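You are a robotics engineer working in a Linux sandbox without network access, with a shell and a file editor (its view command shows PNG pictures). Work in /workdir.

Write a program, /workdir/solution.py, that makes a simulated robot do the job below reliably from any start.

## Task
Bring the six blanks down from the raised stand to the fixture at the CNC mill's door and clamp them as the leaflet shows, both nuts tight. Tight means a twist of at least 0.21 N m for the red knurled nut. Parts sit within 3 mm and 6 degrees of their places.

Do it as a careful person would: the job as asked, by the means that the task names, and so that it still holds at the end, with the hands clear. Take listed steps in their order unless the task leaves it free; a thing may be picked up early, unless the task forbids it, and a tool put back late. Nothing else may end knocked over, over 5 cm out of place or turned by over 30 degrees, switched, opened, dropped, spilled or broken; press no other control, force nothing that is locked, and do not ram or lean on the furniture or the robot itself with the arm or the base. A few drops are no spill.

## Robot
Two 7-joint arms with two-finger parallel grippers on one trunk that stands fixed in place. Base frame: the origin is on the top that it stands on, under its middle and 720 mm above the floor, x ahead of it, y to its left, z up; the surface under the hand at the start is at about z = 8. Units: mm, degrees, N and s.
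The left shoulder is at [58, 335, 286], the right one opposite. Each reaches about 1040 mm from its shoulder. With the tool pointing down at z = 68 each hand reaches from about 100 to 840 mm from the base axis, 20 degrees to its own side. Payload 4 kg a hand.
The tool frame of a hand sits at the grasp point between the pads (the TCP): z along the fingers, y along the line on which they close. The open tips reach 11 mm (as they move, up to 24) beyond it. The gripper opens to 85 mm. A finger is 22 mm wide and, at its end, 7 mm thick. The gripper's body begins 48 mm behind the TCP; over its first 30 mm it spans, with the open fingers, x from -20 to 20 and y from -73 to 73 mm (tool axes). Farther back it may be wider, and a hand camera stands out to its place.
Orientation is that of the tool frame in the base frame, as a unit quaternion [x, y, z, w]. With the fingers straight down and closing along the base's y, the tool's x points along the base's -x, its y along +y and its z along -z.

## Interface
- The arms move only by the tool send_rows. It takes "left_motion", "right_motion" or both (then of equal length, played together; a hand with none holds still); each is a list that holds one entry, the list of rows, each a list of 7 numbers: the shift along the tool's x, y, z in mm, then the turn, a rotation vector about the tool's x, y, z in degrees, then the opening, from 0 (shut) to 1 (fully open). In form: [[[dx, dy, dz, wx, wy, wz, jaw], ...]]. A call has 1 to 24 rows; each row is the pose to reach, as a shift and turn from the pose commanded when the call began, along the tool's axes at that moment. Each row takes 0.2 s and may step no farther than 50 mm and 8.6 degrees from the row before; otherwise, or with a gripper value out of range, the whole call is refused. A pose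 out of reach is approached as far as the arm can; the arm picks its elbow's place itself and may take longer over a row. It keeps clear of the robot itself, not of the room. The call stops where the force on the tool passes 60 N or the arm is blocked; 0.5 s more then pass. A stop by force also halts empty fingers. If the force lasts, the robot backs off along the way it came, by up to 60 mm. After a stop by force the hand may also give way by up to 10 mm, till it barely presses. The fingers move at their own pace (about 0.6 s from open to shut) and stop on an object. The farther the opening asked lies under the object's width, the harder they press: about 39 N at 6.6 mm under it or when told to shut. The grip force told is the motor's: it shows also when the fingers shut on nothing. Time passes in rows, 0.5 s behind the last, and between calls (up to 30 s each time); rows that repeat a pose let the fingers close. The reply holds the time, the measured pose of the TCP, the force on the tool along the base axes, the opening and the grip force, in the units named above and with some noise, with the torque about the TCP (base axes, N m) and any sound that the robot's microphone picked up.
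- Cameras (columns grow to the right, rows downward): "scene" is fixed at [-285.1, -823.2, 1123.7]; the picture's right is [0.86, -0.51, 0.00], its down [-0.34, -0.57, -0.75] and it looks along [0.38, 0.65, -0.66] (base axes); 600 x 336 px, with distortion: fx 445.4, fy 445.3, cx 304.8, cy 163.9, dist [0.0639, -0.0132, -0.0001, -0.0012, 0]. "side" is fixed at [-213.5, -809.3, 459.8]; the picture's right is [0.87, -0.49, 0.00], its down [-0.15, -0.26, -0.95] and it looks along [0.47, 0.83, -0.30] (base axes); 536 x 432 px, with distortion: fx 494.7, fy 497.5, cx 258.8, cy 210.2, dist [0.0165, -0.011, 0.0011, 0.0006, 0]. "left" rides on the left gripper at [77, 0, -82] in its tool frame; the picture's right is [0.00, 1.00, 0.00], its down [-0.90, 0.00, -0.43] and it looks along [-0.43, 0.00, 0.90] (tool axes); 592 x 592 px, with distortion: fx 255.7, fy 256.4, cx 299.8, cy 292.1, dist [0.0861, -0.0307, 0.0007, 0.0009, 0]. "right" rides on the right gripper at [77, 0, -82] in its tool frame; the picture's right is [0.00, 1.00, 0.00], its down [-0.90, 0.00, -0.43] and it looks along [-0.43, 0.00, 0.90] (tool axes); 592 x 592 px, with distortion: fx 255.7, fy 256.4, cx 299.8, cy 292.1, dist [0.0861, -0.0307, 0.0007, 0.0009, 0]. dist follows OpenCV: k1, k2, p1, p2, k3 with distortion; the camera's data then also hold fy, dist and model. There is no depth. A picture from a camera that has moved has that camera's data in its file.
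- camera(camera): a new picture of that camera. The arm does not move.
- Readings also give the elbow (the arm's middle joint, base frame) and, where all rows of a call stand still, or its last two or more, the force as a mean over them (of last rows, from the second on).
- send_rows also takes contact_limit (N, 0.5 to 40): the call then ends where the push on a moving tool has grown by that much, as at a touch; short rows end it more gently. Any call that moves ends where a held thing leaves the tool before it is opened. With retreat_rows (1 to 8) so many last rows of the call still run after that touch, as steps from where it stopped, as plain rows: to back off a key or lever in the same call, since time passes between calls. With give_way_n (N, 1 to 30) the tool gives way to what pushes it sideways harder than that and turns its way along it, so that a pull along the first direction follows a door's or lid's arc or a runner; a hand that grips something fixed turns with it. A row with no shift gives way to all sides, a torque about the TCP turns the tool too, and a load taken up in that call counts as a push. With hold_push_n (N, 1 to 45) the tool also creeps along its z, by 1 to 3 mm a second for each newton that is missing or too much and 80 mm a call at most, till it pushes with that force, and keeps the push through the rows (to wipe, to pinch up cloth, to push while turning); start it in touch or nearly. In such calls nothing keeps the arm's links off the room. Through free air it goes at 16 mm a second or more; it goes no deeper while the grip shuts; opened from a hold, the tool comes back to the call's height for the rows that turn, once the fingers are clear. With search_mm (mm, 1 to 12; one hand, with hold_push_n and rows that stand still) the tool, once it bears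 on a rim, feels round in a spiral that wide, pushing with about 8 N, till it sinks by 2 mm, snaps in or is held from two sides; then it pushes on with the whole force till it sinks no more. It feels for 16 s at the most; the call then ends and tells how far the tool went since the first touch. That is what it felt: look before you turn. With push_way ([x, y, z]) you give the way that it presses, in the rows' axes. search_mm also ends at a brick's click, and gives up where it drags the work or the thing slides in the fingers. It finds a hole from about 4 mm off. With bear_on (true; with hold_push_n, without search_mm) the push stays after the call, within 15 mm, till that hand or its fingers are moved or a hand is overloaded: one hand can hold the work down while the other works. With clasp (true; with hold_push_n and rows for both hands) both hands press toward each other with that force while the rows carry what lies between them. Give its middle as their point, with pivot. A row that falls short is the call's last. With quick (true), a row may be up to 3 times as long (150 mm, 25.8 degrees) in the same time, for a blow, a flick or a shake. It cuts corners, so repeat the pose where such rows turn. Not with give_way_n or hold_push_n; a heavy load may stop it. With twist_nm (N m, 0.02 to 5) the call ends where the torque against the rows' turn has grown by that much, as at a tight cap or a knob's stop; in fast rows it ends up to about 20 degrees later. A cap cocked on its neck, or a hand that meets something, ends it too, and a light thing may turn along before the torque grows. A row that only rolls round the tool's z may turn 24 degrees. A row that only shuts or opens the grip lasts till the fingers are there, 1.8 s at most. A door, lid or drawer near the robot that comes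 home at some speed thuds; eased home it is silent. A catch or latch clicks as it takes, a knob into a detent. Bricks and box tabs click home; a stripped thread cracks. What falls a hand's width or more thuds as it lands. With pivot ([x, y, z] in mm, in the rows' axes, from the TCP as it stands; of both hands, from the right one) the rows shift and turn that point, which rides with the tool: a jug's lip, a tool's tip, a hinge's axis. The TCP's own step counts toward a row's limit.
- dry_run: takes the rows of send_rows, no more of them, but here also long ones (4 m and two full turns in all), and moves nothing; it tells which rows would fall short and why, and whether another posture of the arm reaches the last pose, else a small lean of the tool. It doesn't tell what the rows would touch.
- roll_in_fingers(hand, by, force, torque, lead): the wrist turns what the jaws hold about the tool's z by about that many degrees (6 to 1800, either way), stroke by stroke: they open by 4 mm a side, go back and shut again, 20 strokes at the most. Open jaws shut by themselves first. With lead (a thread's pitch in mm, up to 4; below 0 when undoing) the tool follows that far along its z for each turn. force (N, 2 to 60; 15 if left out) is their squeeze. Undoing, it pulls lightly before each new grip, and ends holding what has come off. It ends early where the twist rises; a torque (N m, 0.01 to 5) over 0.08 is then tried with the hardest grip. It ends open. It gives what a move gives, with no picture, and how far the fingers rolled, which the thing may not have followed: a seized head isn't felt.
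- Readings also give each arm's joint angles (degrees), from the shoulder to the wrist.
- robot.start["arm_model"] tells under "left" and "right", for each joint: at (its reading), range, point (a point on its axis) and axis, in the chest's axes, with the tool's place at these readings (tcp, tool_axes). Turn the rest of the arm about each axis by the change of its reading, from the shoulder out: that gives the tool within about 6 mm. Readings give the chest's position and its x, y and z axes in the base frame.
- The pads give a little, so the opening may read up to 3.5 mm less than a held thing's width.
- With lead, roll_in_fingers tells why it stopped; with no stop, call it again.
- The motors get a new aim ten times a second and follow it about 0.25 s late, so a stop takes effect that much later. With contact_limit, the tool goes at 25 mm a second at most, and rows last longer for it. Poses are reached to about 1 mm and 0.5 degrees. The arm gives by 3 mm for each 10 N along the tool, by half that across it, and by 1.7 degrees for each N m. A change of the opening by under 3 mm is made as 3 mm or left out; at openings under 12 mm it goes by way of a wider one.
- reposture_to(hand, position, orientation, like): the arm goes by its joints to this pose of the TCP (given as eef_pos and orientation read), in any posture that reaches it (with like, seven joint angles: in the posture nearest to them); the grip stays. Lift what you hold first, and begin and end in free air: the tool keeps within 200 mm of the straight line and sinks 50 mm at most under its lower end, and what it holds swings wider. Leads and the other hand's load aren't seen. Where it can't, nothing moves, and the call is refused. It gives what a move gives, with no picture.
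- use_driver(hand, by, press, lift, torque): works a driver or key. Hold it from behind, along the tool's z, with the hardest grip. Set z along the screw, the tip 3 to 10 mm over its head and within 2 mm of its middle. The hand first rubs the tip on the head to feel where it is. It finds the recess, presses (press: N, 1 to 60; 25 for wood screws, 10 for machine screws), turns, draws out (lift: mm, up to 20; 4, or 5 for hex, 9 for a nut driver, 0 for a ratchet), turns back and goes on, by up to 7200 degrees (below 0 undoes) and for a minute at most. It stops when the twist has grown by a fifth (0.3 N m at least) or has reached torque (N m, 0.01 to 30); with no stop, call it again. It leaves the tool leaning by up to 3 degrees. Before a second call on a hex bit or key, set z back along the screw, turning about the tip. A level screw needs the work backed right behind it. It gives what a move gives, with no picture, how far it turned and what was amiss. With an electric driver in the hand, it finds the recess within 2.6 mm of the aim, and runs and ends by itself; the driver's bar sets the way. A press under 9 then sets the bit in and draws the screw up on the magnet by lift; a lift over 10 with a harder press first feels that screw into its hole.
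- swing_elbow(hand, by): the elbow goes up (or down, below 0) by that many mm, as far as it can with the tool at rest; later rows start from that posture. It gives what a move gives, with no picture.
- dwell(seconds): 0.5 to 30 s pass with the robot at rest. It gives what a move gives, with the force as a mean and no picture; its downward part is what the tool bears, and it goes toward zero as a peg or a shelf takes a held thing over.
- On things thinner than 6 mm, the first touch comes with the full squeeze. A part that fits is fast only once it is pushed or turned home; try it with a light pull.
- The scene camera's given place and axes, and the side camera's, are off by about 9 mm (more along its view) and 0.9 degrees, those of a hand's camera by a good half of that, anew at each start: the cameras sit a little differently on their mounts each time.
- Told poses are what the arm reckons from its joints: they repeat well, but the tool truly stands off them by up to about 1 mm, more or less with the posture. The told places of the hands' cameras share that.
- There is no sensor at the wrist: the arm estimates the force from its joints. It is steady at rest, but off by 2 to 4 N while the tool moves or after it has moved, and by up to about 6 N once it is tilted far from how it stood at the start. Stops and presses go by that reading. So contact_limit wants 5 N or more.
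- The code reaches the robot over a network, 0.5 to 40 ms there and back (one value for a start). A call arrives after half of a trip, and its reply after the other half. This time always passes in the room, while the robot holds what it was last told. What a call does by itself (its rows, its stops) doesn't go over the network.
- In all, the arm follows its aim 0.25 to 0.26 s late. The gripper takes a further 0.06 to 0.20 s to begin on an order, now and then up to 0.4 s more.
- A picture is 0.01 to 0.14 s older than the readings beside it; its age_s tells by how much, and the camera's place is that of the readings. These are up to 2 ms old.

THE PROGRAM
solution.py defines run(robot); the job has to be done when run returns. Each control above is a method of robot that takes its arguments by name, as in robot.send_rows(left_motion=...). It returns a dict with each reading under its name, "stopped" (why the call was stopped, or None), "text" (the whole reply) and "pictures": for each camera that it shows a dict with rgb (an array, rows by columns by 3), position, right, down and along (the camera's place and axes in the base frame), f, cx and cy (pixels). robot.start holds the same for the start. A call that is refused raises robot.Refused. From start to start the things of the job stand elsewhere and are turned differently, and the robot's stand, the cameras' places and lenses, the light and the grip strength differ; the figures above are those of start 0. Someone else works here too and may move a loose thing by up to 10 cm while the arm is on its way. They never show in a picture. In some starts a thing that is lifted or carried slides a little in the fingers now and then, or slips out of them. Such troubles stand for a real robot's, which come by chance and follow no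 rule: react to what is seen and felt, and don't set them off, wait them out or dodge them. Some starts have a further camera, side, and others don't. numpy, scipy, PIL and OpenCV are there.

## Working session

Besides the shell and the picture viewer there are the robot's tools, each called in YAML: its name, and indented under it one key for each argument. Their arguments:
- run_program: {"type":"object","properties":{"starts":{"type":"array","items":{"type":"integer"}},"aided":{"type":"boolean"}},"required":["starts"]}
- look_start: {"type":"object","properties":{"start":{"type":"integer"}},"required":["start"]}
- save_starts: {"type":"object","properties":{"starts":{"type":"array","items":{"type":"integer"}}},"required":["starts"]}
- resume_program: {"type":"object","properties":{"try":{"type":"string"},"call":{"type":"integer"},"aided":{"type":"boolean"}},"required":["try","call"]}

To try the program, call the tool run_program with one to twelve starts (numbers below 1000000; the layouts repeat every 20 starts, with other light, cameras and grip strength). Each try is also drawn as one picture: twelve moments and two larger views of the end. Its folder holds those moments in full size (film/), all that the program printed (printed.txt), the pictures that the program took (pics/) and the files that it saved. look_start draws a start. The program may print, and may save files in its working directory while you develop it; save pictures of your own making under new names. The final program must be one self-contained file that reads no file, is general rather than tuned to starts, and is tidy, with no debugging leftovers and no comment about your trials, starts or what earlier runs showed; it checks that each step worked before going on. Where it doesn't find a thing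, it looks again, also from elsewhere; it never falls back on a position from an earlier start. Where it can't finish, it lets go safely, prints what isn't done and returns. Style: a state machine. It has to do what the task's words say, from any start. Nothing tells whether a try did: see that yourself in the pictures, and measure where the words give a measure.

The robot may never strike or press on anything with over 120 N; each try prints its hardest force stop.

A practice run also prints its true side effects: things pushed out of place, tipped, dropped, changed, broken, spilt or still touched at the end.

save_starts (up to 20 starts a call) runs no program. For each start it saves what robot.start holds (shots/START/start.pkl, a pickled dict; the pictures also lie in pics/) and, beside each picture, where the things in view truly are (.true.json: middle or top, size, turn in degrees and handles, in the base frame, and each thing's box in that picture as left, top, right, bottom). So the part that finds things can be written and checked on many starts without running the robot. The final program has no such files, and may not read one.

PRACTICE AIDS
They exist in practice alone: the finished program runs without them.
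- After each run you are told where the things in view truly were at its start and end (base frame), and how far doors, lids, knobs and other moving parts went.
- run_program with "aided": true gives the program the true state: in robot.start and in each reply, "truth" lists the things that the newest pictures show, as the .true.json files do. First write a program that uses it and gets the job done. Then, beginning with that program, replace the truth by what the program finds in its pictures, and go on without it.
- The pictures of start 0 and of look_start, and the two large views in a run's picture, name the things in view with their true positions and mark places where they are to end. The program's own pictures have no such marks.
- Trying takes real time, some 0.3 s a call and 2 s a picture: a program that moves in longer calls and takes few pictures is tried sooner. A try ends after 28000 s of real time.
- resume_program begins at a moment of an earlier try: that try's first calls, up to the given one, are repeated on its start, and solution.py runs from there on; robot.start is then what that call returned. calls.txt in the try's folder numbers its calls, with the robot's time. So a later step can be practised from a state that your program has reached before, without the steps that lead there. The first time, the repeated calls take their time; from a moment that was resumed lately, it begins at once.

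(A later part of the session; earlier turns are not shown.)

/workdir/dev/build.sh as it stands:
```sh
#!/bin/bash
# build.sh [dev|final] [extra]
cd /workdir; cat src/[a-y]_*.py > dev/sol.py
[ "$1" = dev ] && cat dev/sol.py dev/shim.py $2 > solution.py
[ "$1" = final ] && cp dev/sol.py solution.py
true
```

```bash
cd /workdir && sed -n 1,300p src/e_job.py
```

```text
# ---------------------------------------------------------------------------------------------
# The job
# ---------------------------------------------------------------------------------------------

PARKING = {"left": (-240, 800, 290), "right": (280, -240, 300)}
# Hand poses to look from, in the fixture's frame.
CALIBRATION_VIEWS = {
    "left": [(27, 250, 300, 0, 0), (7, 230, 250, -90, -15), (27, 180, 230, -170, 0),
             (7, 130, 200, 110, 20), (15, 30, 190, 65, 25)],
    "right": [(20, -200, 280, 0, 0), (25, -130, 200, -50, 10), (5, -60, 190, -95, 25),
              (10, -150, 220, -165, 5)]}
SEARCH_VIEWS = {
    "left": [(20, 260, 250, 110, 20), (30, 30, 240, 80, 20), (-110, 200, 250, 170, 0),
             (60, 150, 240, 160, 10), (0, 430, 250, 130, 15), (0, 300, 250, -60, 0)],
    "right": [(0, -270, 230, -90, 20), (20, -90, 230, -90, 20), (-90, -200, 230, -50, 10),
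              (20, -460, 250, -30, 0), (70, -220, 230, -160, 10), (-30, -380, 250, -170, 0)]}

LEANS = np.arange(-45.0, 66.0, 5.0)
BEST_GRIP_ANGLE = 24      # between hand and part: the camera then sees the held part well
HOVER = 60.0
LONGEST_STROKE = 150.0
TIGHT = 0.21
TORQUE_DOUBT = 0.2        # how far the arm's torque estimate may wander during a stroke
PATIENCE = 14             # setbacks at one seat before the job is given up


@dataclass(eq=False)
class Place:
    """Where a part is to be put, in the fixture's frame."""
    name: str
    kind: Kind
    centre: np.ndarray
    entry: float = 0.0     # the part meets its pocket or stud this far above
    hover: float = HOVER
    tilt: float = 0.0
    filled: bool = False
    done: bool = False     # filled, checked and, for a nut, tight

    @property
    def home(self):
        """Where the part is in the end: a nut is run down from where it is put."""
        return self.centre - THREAD_LENGTH * UP * (self.kind is NUT)


def leaflet_order():
    blanks = [Place(f"{kind.name} {number + 1}", kind, np.array([*stud + offset, PLATE_TOP + 22]), SPIGOT, 92)
              for kind, stud in STUDS.items() for number, offset in enumerate(AROUND_STUD)]
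    return blanks + [Place(f"{kind.name} over the {metal.name}s", kind, np.array([*stud, height]),
                           STUD_TOP - kind.foot - height, STUD_TOP + 24 - kind.foot - height)
                     for kind, height in ((CLAMP, 108.0), (NUT, 128.0 + THREAD_LENGTH))
                     for metal, stud in STUDS.items()]


def spare_places(kind, tilt):
    """Places on the bench, between the arms, where a part can be put down for a new grip."""
    spots = sorted(itertools.product((-60, 0, 60), (-400, -330, -260, -200)),
                   key=lambda spot: np.hypot(spot[0], spot[1] + 270))
    return [Place("the bench", kind, np.array([*spot, kind.rest_height(tilt)]), tilt=tilt) for spot in spots]


@dataclass
class Plan:
    cost: float
    arm: Arm
    part: Part
    picks: np.ndarray      # hand poses, the best first
    place: Place


@dataclass
class Stroke:
    merit: float
    arm: Arm
    start: np.ndarray
    angle: float


class State(Enum):
    LOCATE = auto()        # find the fixture roughly
    CALIBRATE = auto()     # calibrate both hand cameras on it, and take stock
    CHOOSE = auto()        # next place of the leaflet, and a part and an arm for it
    SEARCH = auto()
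    APPROACH = auto()
    GRIP = auto()
    CARRY = auto()
    LOWER = auto()
    START_THREAD = auto()
    RUN_DOWN = auto()
    TIGHTEN = auto()
    RELEASE = auto()
    CHECK = auto()
    RECOVER = auto()
    FINISH = auto()
    END = auto()


class Job:
    """The state machine. Each state is the method of the same name and returns the next state."""

    def __init__(self, robot):
        self.troubles = (Setback, robot.Refused)
        self.arms = [Arm(robot, "left"), Arm(robot, "right")]
        self.cell = None
        self.seats = leaflet_order()
        self.loose = []            # parts seen outside their seats, the surest first
        self.dropped = set()       # kinds of which one may lie on its side
        self.viewpoints = None     # those left in the running search
        self.dice = np.random.default_rng(0)
        self.plan = None
        self.stroke = None
        self.pick = None           # the hand pose of the next grip
        self.tried = []            # hand poses set out for since the last seat was done
        self.setbacks = 0          # since the last seat was done

    def run(self):
        state = State.LOCATE
        while state is not State.END:
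            try:
                state = getattr(self, state.name.lower())()
            except self.troubles as setback:
                print(f"{state.name}: {setback}")
                self.setbacks += 1
                state = State.RECOVER if self.setbacks < PATIENCE + 4 else State.FINISH

    # What is known -----------------------------------------------------------------------------

    @property
    def seat(self):
        return next((seat for seat in self.seats if not seat.done), None)

    def wanted(self, kind):
        return sum(seat.kind is kind and not seat.filled for seat in self.seats)

    def at_hand(self, kind):
        return [part for part in self.loose if part.kind is kind][:self.wanted(kind)]

    def seated(self, seat):
        return Part(seat.kind, self.arm.fixture.out(seat.home), UP)

    def all_seated(self):
        return [self.seated(seat) for seat in self.seats if seat.filled]

    def notice(self, view, middle, reach):
        """Brings the list of loose parts up to date from a picture; returns those that it shows."""
        seats = np.array([self.arm.fixture.out(seat.centre + seat.kind.foot * UP) for seat in self.seats])
        spots = self.cell.spots(view.eye.origin, middle, reach)
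        found = [part for part in find_parts(view, spots, seats, self.dropped)
                 if all(part.is_apart(other) for other in self.all_seated())]
        known = sorted(self.loose + found, key=lambda part: -part.match)
        self.loose = [part for rank, part in enumerate(known) if all(map(part.is_apart, known[:rank]))]
        self.loose = [part for part in self.loose if part.match > 0.7 or part in self.at_hand(part.kind)]
        return found

    def lose(self, kind):
        """Such a part may now be anywhere and lie any way, so the next search starts afresh."""
        self.dropped.add(kind)
        self.viewpoints = None

    # Getting about -----------------------------------------------------------------------------

    def partner(self, arm):
        return self.arms[arm is self.arms[0]]

    def reach(self, arm, opening, without=None):
        """For work close to the parts, with the other arm parked."""
        other = self.partner(arm)
        parts = [part for part in self.loose if part is not without] + self.all_seated()
        rods = arm_rods(other.shoulder, np.array([*PARKING[other.side], 0.0, 0.0]))
        return Reach(arm.shoulder, self.cell.solids(parts, rods), opening)

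    def detour(self, arm, poses):
        """A cost for poses that take a long turn to get to, or that are like one already tried."""
        costs = np.abs(poses[:, 3] - arm.pose[3]) / 180
        for pose in self.tried:
            costs += 1.5 * np.exp(-np.linalg.norm((poses - pose) * POSE_SCALE, axis=1) / 150)
        return costs

    def travel(self, goals, above=0.0, opening=None):
        """Takes the hand above the first of the poses that it can get to, and returns that pose."""
        arm, other = self.arm, self.partner(self.arm)
        solids = self.cell.solids(self.loose + self.all_seated(), arm_rods(other.shoulder, other.pose), TALLEST_PART)
        reach = Reach(arm.shoulder, solids, min(arm.width, opening or FULL_OPENING), arm.load)
        for goal in unwound(arm.shoulder, goals[:8]).repeat(2, axis=0):
            route = reach.route(arm.pose, raised(goal, above), self.dice)
            if route is not None:
                arm.set_opening(min(arm.opening, opening or FULL_OPENING))
                arm.follow(route)
                arm.set_opening(opening or arm.opening)
                return goal
        raise Setback(f"no clear way for the {arm.side} hand")

    def park(self, arm):
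        if np.linalg.norm(arm.pose[:3] - PARKING[arm.side]) > 10:
            self.arm = arm
            poses = rings(arm.shoulder, PARKING[arm.side], [0])
            costs = self.reach(arm, FULL_OPENING).strain(poses)
            self.travel(ranked(poses, 5 * costs + self.detour(arm, poses)))

    def use(self, arm):
        self.park(self.partner(arm))
        self.arm = arm

    def look_from(self, wish):
        """A picture from about this hand pose."""
        changes = grid((0, -30, 30), (0, -40, 40), (0, 40), (0, -15, 15), (0, -8, 8))
        cost = self.reach(self.arm, FULL_OPENING).strain(wish + changes) + 0.2 * (changes != 0).sum(1)
        self.travel(ranked(wish + changes, cost), opening=FULL_OPENING)
        return self.arm.look()

    def look_aslant(self, point, earlier):
        """A picture of a point from a new side, and aslant: from above, glare may hide bright steel."""
        arm, eye, tool = self.arm, earlier[0].eye, earlier[0].tool
        shifts = range(-180, 181, 45)
        poses = grid(shifts, shifts, (100, 140), range(-70, 71, 35), (0, 15, 30)) + (*point, arm.pose[3], 0)
        axes = attitude(poses[:, 3], poses[:, 4])
        sights = unit(point - poses[:, :3] - axes @ (tool.into(eye.origin) - PINCH * UP))
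        _, down, along = (np.einsum("ni,nij->nj", sights, axes) @ tool.axes.T @ eye.axes).T
        framed = (along > 0.8) & (down < 0.1) & (np.abs(tilt_of(-sights) - 34) < 7)
        poses, sights = unwound(arm.shoulder, poses[framed]), sights[framed]
        costs = 2 * self.reach(arm, FULL_OPENING).strain(poses)
        costs += np.linalg.norm((poses - arm.pose) * POSE_SCALE, axis=1) / 300
        for view in earlier:
            costs += 4 * np.exp(-4 * np.linalg.norm(sights - unit(point - view.eye.origin), axis=1))
        self.travel(ranked(poses, costs), opening=FULL_OPENING)
        return arm.look()

    def in_base_frame(self, poses):
        """Hand poses that are given in the fixture's frame."""
        poses, fixture = np.array(poses, float), self.cell.fixture
        return np.column_stack([fixture.out(poses[:, :3]), poses[:, 3:] + (heading_of(fixture.axes[:, 0]), 0)])

    # Planning a transfer -----------------------------------------------------------------------

    def pickings(self, arm, part):
        """Hand poses that take hold of a part, the hand's angle to the part in each, and their costs."""
        yaws = YAWS[::2] if part.is_upright else heading_of(part.axis) + np.array([0, 180, -12, 12, 168, 192])
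        poses = grid([0], [0], [0] if part.is_upright else (0, 5, 10), yaws, LEANS) + (*part.centre, 0, 0)
        poses = unwound(arm.shoulder, poses)
        askew = np.abs(direction(poses[:, 3] + 90, 90.0) @ part.axis)
        costs = self.reach(arm, part.kind.opening).strain(poses, (0, HOVER / 2, HOVER))
        costs += (poses[:, 2] - part.centre[2]) / 4 + 5 * askew
        angles = wrap(poses[:, 4] - slope(part.axis, poses[:, 3]))
        able = np.isfinite(costs)
        return poses[able], angles[able], costs[able]

    def placings(self, arm, place, leans, part=None):
        """Hand poses that put a part in a place, and their costs."""
        poses = rings(arm.shoulder, arm.fixture.out(place.centre), leans)
        costs = self.reach(arm, place.kind.let_go, part).strain(poses, (0, place.hover / 2, place.hover))
        if place.kind is NUT and place in self.seats:
            costs += 4 * np.exp(-turning_room(poses, costs) / 60)
        return poses, costs

    def plan_transfer(self, parts, places):
        """The easiest way to bring one of the parts to the first of the places that allows one."""
        options = [(arm, part, *self.pickings(arm, part)) for arm in self.arms for part in parts]
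        for place in places:
            plans = []
            for arm, part, picks, angles, pick_costs in options:
                leans = 5 * np.round(wrap(angles + place.tilt) / 5)
                if not np.isin(leans, LEANS).any():
                    continue
                puts, put_costs = self.placings(arm, place, np.intersect1d(leans, LEANS), part)
                onward = put_costs + np.abs(picks[:, 3, None] - puts[:, 3]) / 150
                costs = pick_costs + np.where(leans[:, None] == puts[:, 4], onward, np.inf).min(1)
                costs += np.abs(angles - BEST_GRIP_ANGLE) / 12 + self.detour(arm, picks)
                plans.append(Plan(costs.min() + 0.5 * (arm is not self.arm), arm, part, ranked(picks, costs), place))
            plans = [plan for plan in plans if np.isfinite(plan.cost)]
            if plans:
                return min(plans, key=lambda plan: plan.cost)
        return None

    def free_places(self, kind, tilts, part=None):
        places = []
        for tilt in tilts:
            places += [place for place in spare_places(kind, tilt)
                       if all(other.distance(self.cell.fixture.out(place.centre)) > 75
                              for other in self.loose if other is not part)][:3]
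        return places

    # Turning a nut -----------------------------------------------------------------------------

    def best_stroke(self, arm):
        """A long, easy clockwise stroke round the seat's stud, with the hand as upright as may be."""
        poses = rings(arm.shoulder, arm.fixture.out(self.seat.home), np.arange(0, 31, 5))
        costs = self.reach(arm, NUT.opening).strain(poses)
        room = turning_room(poses, np.where(costs < costs.min() + 0.5, costs, np.inf))
        merits = (np.minimum(room, LONGEST_STROKE) + room / 100) * (1 - poses[:, 4] / 50) + 5 * (arm is self.arm)
        best = merits.argmax()
        angle = min(room[best], LONGEST_STROKE)
        return Stroke(merits[best], arm, turned(poses[best], (room[best] - angle) / 2), angle)

    def twist(self, start, angle, torque, pace):
        """One stroke at the nut: open, go back, grip, turn. True if it ended at that torque."""
        arm = self.arm
        arm.set_opening(NUT.let_go + 3)
        arm.shut_at(start)
```

```bash
cd /workdir && sed -n 300,540p src/e_job.py; cat dev/shim.py dev/x_drop.py dev/lg.py dev/ed.py
```

```text
        arm.shut_at(start)
        if not arm.grips(NUT):
            self.seat.filled = False
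            self.lose(NUT)
            raise Setback("the nut is not on its stud")
        return "torque" in (arm.move(turned(start, angle), turn=pace, twist_nm=torque) or "")

    # The states --------------------------------------------------------------------------------

    def locate(self):
        for attempt, arm in itertools.product(range(3), self.arms):
            if attempt:
                arm.move(arm.pose + (min(200 - arm.pose[0], 0), 0, 0, 0, 0))
                arm.move(turned(arm.pose, 70))
            rough = spot_fixture(arm.look())
            if rough is not None:
                self.cell = Cell(Frame.level(*rough[:2], 0, rough[3]), [each.shoulder for each in self.arms])
                return State.CALIBRATE
        print("The fixture is not in sight.")
        return State.FINISH

    def calibrate(self):
        views = []
        for arm in self.arms:
            self.use(arm)
            wishes = raised(self.in_base_frame(CALIBRATION_VIEWS[arm.side]), 15.0 * (self.setbacks % 4))
            own = [self.look_from(wish) for wish in wishes]
            arm.mount, arm.fixture = calibrate_camera(own)
            views += own
        self.cell = Cell(self.arms[0].fixture, [arm.shoulder for arm in self.arms])
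        self.cell.surfaces.append(spot_stand(views, self.cell.fixture))
        for view in sorted(views, key=lambda view: -view.eye.origin[2]):
            self.notice(view, view.eye.origin, 0.7 * view.eye.origin[2])
        self.use(self.arms[0])
        return State.CHOOSE

    def choose(self):
        seat = self.seat
        if seat is None or self.setbacks >= PATIENCE:
            return State.FINISH
        parts = self.at_hand(seat.kind)
        for part in parts:
            if part.kind is NUT and not part.is_apart(self.seated(seat)):
                self.loose.remove(part)
                seat.filled = True
        if seat.filled:
            return State.RUN_DOWN if seat.kind is NUT else State.CHECK
        if len(parts) < self.wanted(seat.kind) and self.viewpoints != []:
            return State.SEARCH
        astray = [part for part in parts if not part.is_upright or self.cell.ground(part.middle) == PLATE_TOP]
        for group in [[part] for part in astray] + [parts] + [[part] for part in parts if part not in astray]:
            places = [seat]
            if len(group) == 1:
                lying = seat.kind.lying_tilt
                tilts = (0, lying, -lying) if tilt_of(group[0].axis) > 125 else (0,)
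                places += self.free_places(seat.kind, tilts, group[0])
            self.plan = self.plan_transfer(group, places)
            if self.plan:
                return State.APPROACH
        self.loose = [part for part in self.loose if part not in parts]
        if self.viewpoints != []:
            return State.SEARCH
        self.lose(seat.kind)
        self.setbacks += 3
        raise Setback(f"no {seat.kind.name} is in sight and in reach")

    def search(self):
        if self.viewpoints is None:
            self.viewpoints = sorted(
                ((arm, wish) for arm in self.arms for wish in self.in_base_frame(SEARCH_VIEWS[arm.side])),
                key=lambda view: (view[0] is not self.arm, np.linalg.norm((view[1] - self.arm.pose)[:3])))
        arm, wish = self.viewpoints.pop(0)
        self.use(arm)
        view = self.look_from(wish)
        self.notice(view, view.eye.origin, 330)
        return State.CHOOSE

    def approach(self):
        plan, kind = self.plan, self.plan.part.kind
        self.tried.append(plan.picks[0])
        self.use(plan.arm)
        pick = self.travel(plan.picks, HOVER, kind.opening)
        self.loose.remove(plan.part)
        for part in self.notice(self.arm.look(), pick, 130):
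            shift = part.centre - plan.part.centre
            if part.kind is kind and np.linalg.norm(shift) < 15 and part.axis @ plan.part.axis > 0.99:
                plan.part, self.pick = part, pick + (*shift, 0, 0)
                if np.isfinite(self.reach(self.arm, kind.opening).strain(self.pick[None], (0, 20))[0]):
                    return State.GRIP
        raise Setback(f"the {kind.name} is not as it was last seen")

    def grip(self):
        arm, part = self.arm, self.plan.part
        self.loose = [other for other in self.loose if other is not part]
        arm.move(raised(self.pick, 45))
        if arm.creep(self.pick, shift=5) > 3:
            raise Setback("the fingers met something")
        arm.set_opening(0)
        if not arm.grips(part.kind):
            raise Setback(f"the fingers did not shut on the {part.kind.name}")
        arm.load = part.seen_from(arm.tool)
        arm.load.centre[1] = 0
        arm.move(raised(self.pick, HOVER))
        return State.CARRY

    def carry(self):
        arm, place = self.arm, self.plan.place
        poses, costs = self.placings(arm, place, [wrap(arm.load.grip_angle + place.tilt)])
        self.tried.append(self.travel(ranked(poses, costs + self.detour(arm, poses)), place.hover))
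        return State.LOWER

    def lower(self):
        arm, place = self.arm, self.plan.place
        arm.load = find_held(arm.look(), arm.load)
        yaw, lean = arm.pose[3], wrap(arm.load.grip_angle + place.tilt)
        if abs(lean - arm.pose[4]) > 6:
            raise Setback(f"the {place.kind.name} has turned in the fingers")
        pinch = arm.fixture.out(place.centre) + attitude(yaw, lean) @ (PINCH * UP - arm.load.centre)
        target = np.array([*pinch, yaw, lean])
        arm.move(raised(target, place.entry + 12))
        arm.move(raised(target, place.entry + 6))
        arm.creep(raised(target, -3), shift=3 if place.entry > 5 else 1.5)
        slack = np.clip(place.entry / 3, 1.6, 6)
        if place.entry and arm.pose[2] > target[2] + slack:
            arm.feel_for_hole()
            arm.creep(raised(arm.pose, min(target[2] - 3 - arm.pose[2], -0.5)), shift=3)
            if arm.pose[2] > target[2] + 7:
                raise Setback(f"the {place.kind.name} does not go home")
        return State.START_THREAD if place is self.seat and place.kind is NUT else State.RELEASE

    def start_thread(self):
        arm = self.arm
        poses = np.array([turned(arm.pose, angle) for angle in YAWS[::-1]])
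        room = turning_room(poses, self.reach(arm, NUT.let_go).strain(poses))[-1]
        arm.move(turned(arm.pose, np.clip(room - 5, 0, 90)))
        before = arm.pose[2]
        arm.move(raised(arm.pose, 6.5))
        if arm.pose[2] > before + 2.5:
            raise Setback("the nut has not caught the thread")
        arm.move(raised(arm.pose, -4))
        arm.load, self.seat.filled = None, True
        arm.set_opening(NUT.let_go + 3)
        arm.move(raised(arm.pose, 25))
        return State.RUN_DOWN

    def run_down(self):
        self.stroke = stroke = max(map(self.best_stroke, self.arms), key=lambda stroke: stroke.merit)
        if stroke.angle < 25:
            raise Setback("no room to turn the nut")
        self.use(stroke.arm)
        self.travel([stroke.start], 35, NUT.let_go + 3)
        if self.arm.creep(stroke.start, shift=5) > 3:
            raise Setback("the fingers met something")
        to_turn, stops = 2 * 360 * THREAD_LENGTH / PITCH, 0
        while to_turn > 0 and stops < 2:
            stops = stops + 1 if self.twist(stroke.start, stroke.angle, 0.3, pace=8) else 0
            to_turn -= stroke.start[3] - self.arm.pose[3]
        return State.TIGHTEN

    def tighten(self):
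        """Tight is what stops three slow strokes in a row. A weak grip gets a smaller margin."""
        felt, angle = 0, min(self.stroke.angle, 35)
        for attempt in range(14):
            start = turned(self.stroke.start, min(7 * (attempt % 4), self.stroke.angle - angle))
            torque = TIGHT + TORQUE_DOUBT / (1 if attempt < 6 else 2)
            felt = felt + 1 if self.twist(start, angle, torque, pace=2.5) else 0
            if felt == 3:
                self.plan.place = self.seat
                return State.RELEASE
        raise Setback("the nut does not come tight")

    def release(self):
        arm, place = self.arm, self.plan.place
        arm.load, place.filled = None, True
        arm.set_opening(place.kind.let_go)
        arm.move(raised(arm.pose, HOVER))
        arm.set_opening(place.kind.opening)
        if place is self.seat:
            return State.CHECK
        self.lose(place.kind)
        self.notice(arm.look(), arm.pose, 100)
        return State.CHOOSE

    def check(self):
        """Looks at the part just put in and, after the last of its shape, at all of them."""
        arm, seat = self.arm, self.seat
        alike = [other for other in self.seats if other.kind.drums == seat.kind.drums]
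        unseen = alike if all(other.filled for other in alike) else [seat]
        views = [arm.look()]
        for _ in range(4 + len(unseen) // 2):
            views.append(self.look_aslant(np.mean([self.seated(other).middle for other in unseen], 0), views))
            unseen = [other for other in unseen if not is_there(views, self.seated(other))]
            if not unseen:
                seat.done, self.setbacks, self.viewpoints, self.tried = True, 0, None, []
                self.dropped = {part.kind for part in self.loose if not part.is_upright}
                return State.CHOOSE
        for other in unseen:
            other.filled = other.done = False
            self.lose(other.kind)
        raise Setback("not seen in place: " + "; ".join(other.name for other in unseen))

    def recover(self):
        arm = self.arm
        if self.cell is None or self.cell.surfaces == SURFACES:
            return State.CALIBRATE if self.cell else State.LOCATE
        if arm.load and not arm.grips(arm.load.kind):
            self.lose(arm.load.kind)
            arm.load = None
        arm.level()
        if not arm.load and arm.opening == 0:
            arm.set_opening(min(max(self.seat.kind.let_go, arm.width + 5), FULL_OPENING))
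        lift = (115 if arm.load else 90) - (arm.pose[2] - self.cell.ground(arm.pose[:3]))
        if lift > 5:
            arm.move(raised(arm.pose, lift))
        if not arm.load:
            arm.set_opening(FULL_OPENING)
            self.notice(arm.look(), arm.pose, 150)
            return State.CHOOSE
        if self.setbacks % 3 == 0 or self.setbacks >= PATIENCE:
            places = self.free_places(arm.load.kind, (0,)) or [self.plan.place]
            self.plan.place = places[self.setbacks // 3 % len(places)]
        return State.CARRY

    def finish(self):
        for arm in sorted(self.arms, key=lambda arm: arm is not self.arm) if self.cell else []:
            with suppress(*self.troubles):
                if arm.load:
                    arm.creep(raised(arm.pose, -arm.pose[2]))
            with suppress(*self.troubles):
                arm.load = None
                if arm.opening == 0:
                    arm.set_opening(min(arm.width + 8, FULL_OPENING))
                    arm.move(raised(arm.pose, HOVER))
                self.park(arm)
        missing = "; ".join(seat.name for seat in self.seats if not seat.done)
        print(f"Not done: {missing}." if missing else "The fixture is loaded and both nuts are tight.")
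        return State.END


def run(robot):
    Job(robot).run()


# ===== development shim (not part of the final program) =====
import pickle as _pk, time as _tm, traceback as _tb
np.set_printoptions(suppress=True, precision=1, linewidth=220)
_LOG=[]; _S={'state':'', 't':0, 'truth':[], 'n':0}
_KH={'steel':11,'brass':11,'bell ':15,'red k':5}
import builtins as _bi
_DBG=open('debug.txt','w',buffering=1)
def print(*a):
    _bi.print(*a,file=_DBG)
    if not str(a[0]).startswith(('  ','==')): _bi.print(f"[{_S['t']}]",*a)
def _el(sd,r,R):
    sh=np.array([60,330 if sd=='left' else -330,286.]); w=r[sd+'_eef_pos']-HAND*R[:,2]
    return np.linalg.norm(skeleton(sh,joints_for(sh,np.array([*(w-(HAND+16)*UP),0,0])))[0]-r[sd+'_elbow'])
class _Robot:
    def __init__(s,r): s._r=r; s.start=r.start; s.Refused=r.Refused
    def __getattr__(s,name):
        f=getattr(s._r,name)
        def call(**k):
            r=f(**k); _S['n']+=1
            if name=='camera':
                _S['truth']=r.get('truth',[]); return r
            if name=='dry_run':
                if 'fall short' in r['text']: print('   DRY',r['text'][:200])
                return r
            sd='left' if 'left_motion' in k or k.get('hand')=='left' else 'right'
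            R=Rotation.from_quat(r[sd+'_orientation']).as_matrix(); yaw=heading_of(R[:,1])-90
            p=np.array([*(r[sd+'_eef_pos']+16*R[:,2]),wrap(yaw),slope(-R[:,2],yaw)])
            _S['t']=r['t']
            extra=[l[:170] for l in r['text'].split('\n') if not l.startswith(('t:','left_','right_','chest','left joints','right joints'))]
            extra=[l.split(';')[0] if l.startswith('stopped') and 'asked' in l else l for l in extra]
            o={a:(b if a!='like' else np.round(b).astype(int).tolist()) for a,b in k.items() if 'motion' not in a and a not in('push_way','position','orientation','hand')}
            if 'leant' in r['text'] or 'out of reach' in r['text']:
                _S['w']=_S.get('w',0)+1
                if _S['w']<4: print('!',_S['state'],p,extra)
            print(f"  {r['t']} {sd[0]} {p} w{r[sd+'_width']} g{r[sd+'_grip_force']} F{np.array(r[sd+'_ft_force'])} Tz{r[sd+'_wrist_torque'][2]} q{np.round(r[sd+'_joint angles']).astype(int)} el{_el(sd,r,R):.0f}",o or '',extra or '')
            return r
        return call
def _d(p):
    s=f"{p.kind.name[:5]}{p.centre} tilt{tilt_of(p.axis):.0f}@{heading_of(p.axis):.0f} m{p.match:.2f}"
    T=[t for t in _S['truth'] if t['name'][:5] in _KH]
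    if T:
        t=min(T,key=lambda t:np.linalg.norm(t['centre']-p.middle))
        s+=f" <{t['name'][:5]} err{p.middle-t['centre']} t{t['tilt']}>"
    return s
def _wrap():
    g=globals()
    look=Arm.look
    def look2(a):
        r=a.robot.camera(camera=a.side); v=a.view(r)
        print(f"  PIC {len(_LOG)}")
        _LOG.append(dict(state=_S['state'],side=a.side,pic={k:x for k,x in r['pictures'][a.side].items() if k!='rgb'},tool=(a.tool.origin,a.tool.axes),width=a.width,mount=a.mount,truth=r.get('truth'),t=_S['t']))
        return v
    Arm.look=look2
    def tup(p): return (p.kind.name,p.centre,p.axis,p.match)
    fp,fh,it,cc,ss=find_parts,find_held,is_there,calibrate_camera,spot_stand
    def fp2(*a,**k):
        t=_tm.process_time(); o=fp(*a,**k); print(f'  FOUND {_tm.process_time()-t:.1f}s',' | '.join(map(_d,o))); _LOG[-1]['found']=[tup(p) for p in o]; return o
    def fh2(v,l):
        o=fh(v,l); print('  HELD was',l.centre,round(l.grip_angle,1),'now',o.centre,round(o.grip_angle,1),'same' if o is l else '',_d(Part(o.kind,v.tool.out(o.centre),v.tool.axes@o.axis,o.match)),'' if o is l else 'PRIOR '+_d(Part(l.kind,v.tool.out(l.centre),v.tool.axes@l.axis,0))); _LOG[-1]['held']=(tup(l),tup(o)); return o
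    def it2(v,e,*a,**k):
        o=it(v,e,*a,**k); ps=[fit(x,e,(3,3,1,1)) for x in v]; W=np.eye(3)*1e-6; b=np.zeros(3)
        for x,p in zip(v,ps):
            if p.match>.45: s=unit(p.centre-x.eye.origin); A=np.eye(3)-np.outer(s,s); W+=A; b+=A@(p.centre-e.centre)
        print('  THERE',o,np.linalg.solve(W,b),'eig%.3f'%np.linalg.eigvalsh(W)[0],' '.join(f'm{p.match:.2f}t{tilt_of(p.axis):.0f}' for p in ps),_d(e)); _LOG[-1]['expected']=tup(e); return o
    def cc2(v):
        o=cc(v); print('  CAL',o[0].round(2).tolist(),o[1].origin.round(2).tolist(),heading_of(o[1].axes[:,0]).round(2)); _LOG[-1]['cal']=(o[0],o[1].origin,o[1].axes); return o
    def ss2(*a):
        o=ss(*a); print('  STAND',np.array(o).tolist()); return o
    g.update(find_parts=fp2,find_held=fh2,is_there=it2,calibrate_camera=cc2,spot_stand=ss2)
    for st in State:
        n=st.name.lower()
        if hasattr(Job,n):
            def w(self,f=getattr(Job,n),n=st.name):
                _S['state']=n; print(f"== {n} t={_S['t']} call={_S['n']} wall={_tm.time()-_T0:.0f}",self.seat.name if self.seat else '')
                if '_hook' in g: _hook(self,n)
                return f(self)
            setattr(Job,n,w)
_run=run
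def run(robot):
    global _T0
    _T0=_tm.time(); _wrap()
    try: _run(_Robot(robot))
    except Exception: print(_tb.format_exc()); raise
    finally: _pk.dump(_LOG,open('log.pkl','wb'))

_H={'seen':set(),'rng':None}
def _drop(job,how):
    a=job.arm; rng=_H['rng']; n=int(rng.integers(0,4)); sg=rng.choice([-1,1]); o=(a.load.kind.width+25)/85
    def row(t,j):
        R=Rotation.from_euler('y',t,degrees=True); s=16*UP-R.apply(16*UP); return [*s,0,t,0,j]
    rows=[row(sg*6*i,0) for i in range(1,n+1)]+[row(sg*6*n,o)]*3+[row(sg*6*i,0) for i in range(n,-1,-1)]
    r=a.robot.send_rows(**{a.side+'_motion':[[list(map(float,x)) for x in rows]]}); a.read(r)
    print('DROP',job.seat.name,how,n,a.pose[:3].round())
    raise Setback('test slip')
def _hook(job,state):
    if _H['rng'] is None:
        _H['rng']=rng=np.random.default_rng(int(abs(job.arms[0].robot.start['pictures']['left']['f'])*1000))
        _H['plan']={job.seats[i].name:rng.choice(['pick','pick','way','seat']) for i in (rng.integers(0,3),rng.integers(3,6),rng.integers(6,8),rng.integers(8,10))}
        tp=Arm.take_posture
        def tp2(a,j):
            tp(a,j)
            if a.load and _S['state']=='CARRY' and _H['plan'].get(job.seat.name)=='way': del _H['plan'][job.seat.name]; _drop(job,'way')
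        Arm.take_posture=tp2
        def skip(s): s.seat.done=True; s.setbacks=0; s.viewpoints=None; s.tried=[]; s.arm.move(raised(s.arm.pose,40)); return State.CHOOSE
        Job.run_down=skip
    if job.seat is None: return
    how=_H['plan'].get(job.seat.name)
    if (state,how) in (('CARRY','pick'),('LOWER','seat')): del _H['plan'][job.seat.name]; _drop(job,how)
    if state=='CHOOSE' and job.setbacks>=PATIENCE:
        print('GAVE UP',job.seat.name); job.seat.done=True; job.setbacks=0; job.viewpoints=[]; job.tried=[]
from sol import *
import pickle, glob, time
np.set_printoptions(suppress=True,precision=2,linewidth=200)
KIND={'steel':(STEEL,11),'brass':(BRASS,11),'bell ':(CLAMP,15),'red k':(NUT,5),'knurl':(NUT,5)}
def load(run):
    d=glob.glob(f'../runs/{run}*')[0]
    L=pickle.load(open(d+'/log.pkl','rb'))
    F=sorted((f for f in glob.glob(d+'/pics/*.png') if not f.split('/')[-1].startswith('000')),key=lambda f:int(f.split('/')[-1].split('_')[0]))
    for e,f in zip(L,F): e['file']=f
    cal={}
    for e in L:
        if 'cal' in e: cal[e['side']]=e['cal']
    for e in L: e['C']=cal.get(e['side'])
    return L
def view(e,mount=None):
    p=dict(e['pic']); p['rgb']=cv2.imread(e['file'])[...,::-1]
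    return View(p,Frame(*e['tool']),e['width'],e['C'][0] if mount is None else mount)
def tparts(e):
    out=[]
    for t in e['truth'] or []:
        if t['name'][:5] in KIND:
            k,h=KIND[t['name'][:5]]; p=Part(k,np.array(t['centre'])+h*UP,UP); p.t=t; out.append(p)
    return out
def P(t): return Part(KIND[t[0][:5]][0],*t[1:])
def crop(v,parts,half=None,gamma=None,size=400):
    p=parts[0]
    pts,px,nr,vis=traced(v,p.kind,p.centre[None],p.axis[None],60)
    m=px[0].mean(0); half=half or np.abs(px[0]-m).max()*1.3; sc=size/2/half
    M=np.array([[sc,0,size/2-sc*m[0]],[0,sc,size/2-sc*m[1]]])
    im=cv2.warpAffine(np.clip(v.rgb,0,255).astype(np.uint8)[...,::-1].copy(),M,(size,size),flags=cv2.INTER_CUBIC)
    if p.kind is CLAMP or gamma: im=(255*(im/255.)**(gamma or 0.55)).astype(np.uint8)
    for p,col in zip(parts,[(0,255,0),(0,0,255),(255,0,0)]):
        if getattr(p,'hide',0): continue
        pts,px,nr,vis=traced(v,p.kind,p.centre[None],p.axis[None],40)
        for q,o in zip(px[0][vis[0]],v.at(v.open_area,px[0][vis[0]])):
            q=M@[*q,1]
            if o: cv2.circle(im,(int(round(q[0])),int(round(q[1]))),1,col,-1)
    return im
def sheet(ims,f,cols=4):
    while len(ims)%cols: ims=ims+[ims[0]*0]
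    cv2.imwrite(f,np.vstack([np.hstack(ims[i:i+cols]) for i in range(0,len(ims),cols)]))
def near(e,c): return min(tparts(e),key=lambda p:p.distance(c))
def sub(f,a,b):
    s=open(f).read(); assert s.count(a)==1,(f,a,s.count(a)); open(f,'w').write(s.replace(a,b))
def between(f,a,b,new):
    s=open(f).read(); assert s.count(a)==1,(f,a,s.count(a)); i=s.index(a); j=s.index(b,i) if b else len(s); open(f,'w').write(s[:i]+new+s[j:])
A,V,S,D,J=('/workdir/src/'+n+'.py' for n in ('a_head','b_vision','c_space','d_arm','e_job'))
```

```bash
cd /workdir && rm -rf src_013 && cp -r src src_013 && bash dev/build.sh final && python3 -c "import solution" && tail -5 solution.py
```

```text
        return State.END


def run(robot):
    Job(robot).run()
```

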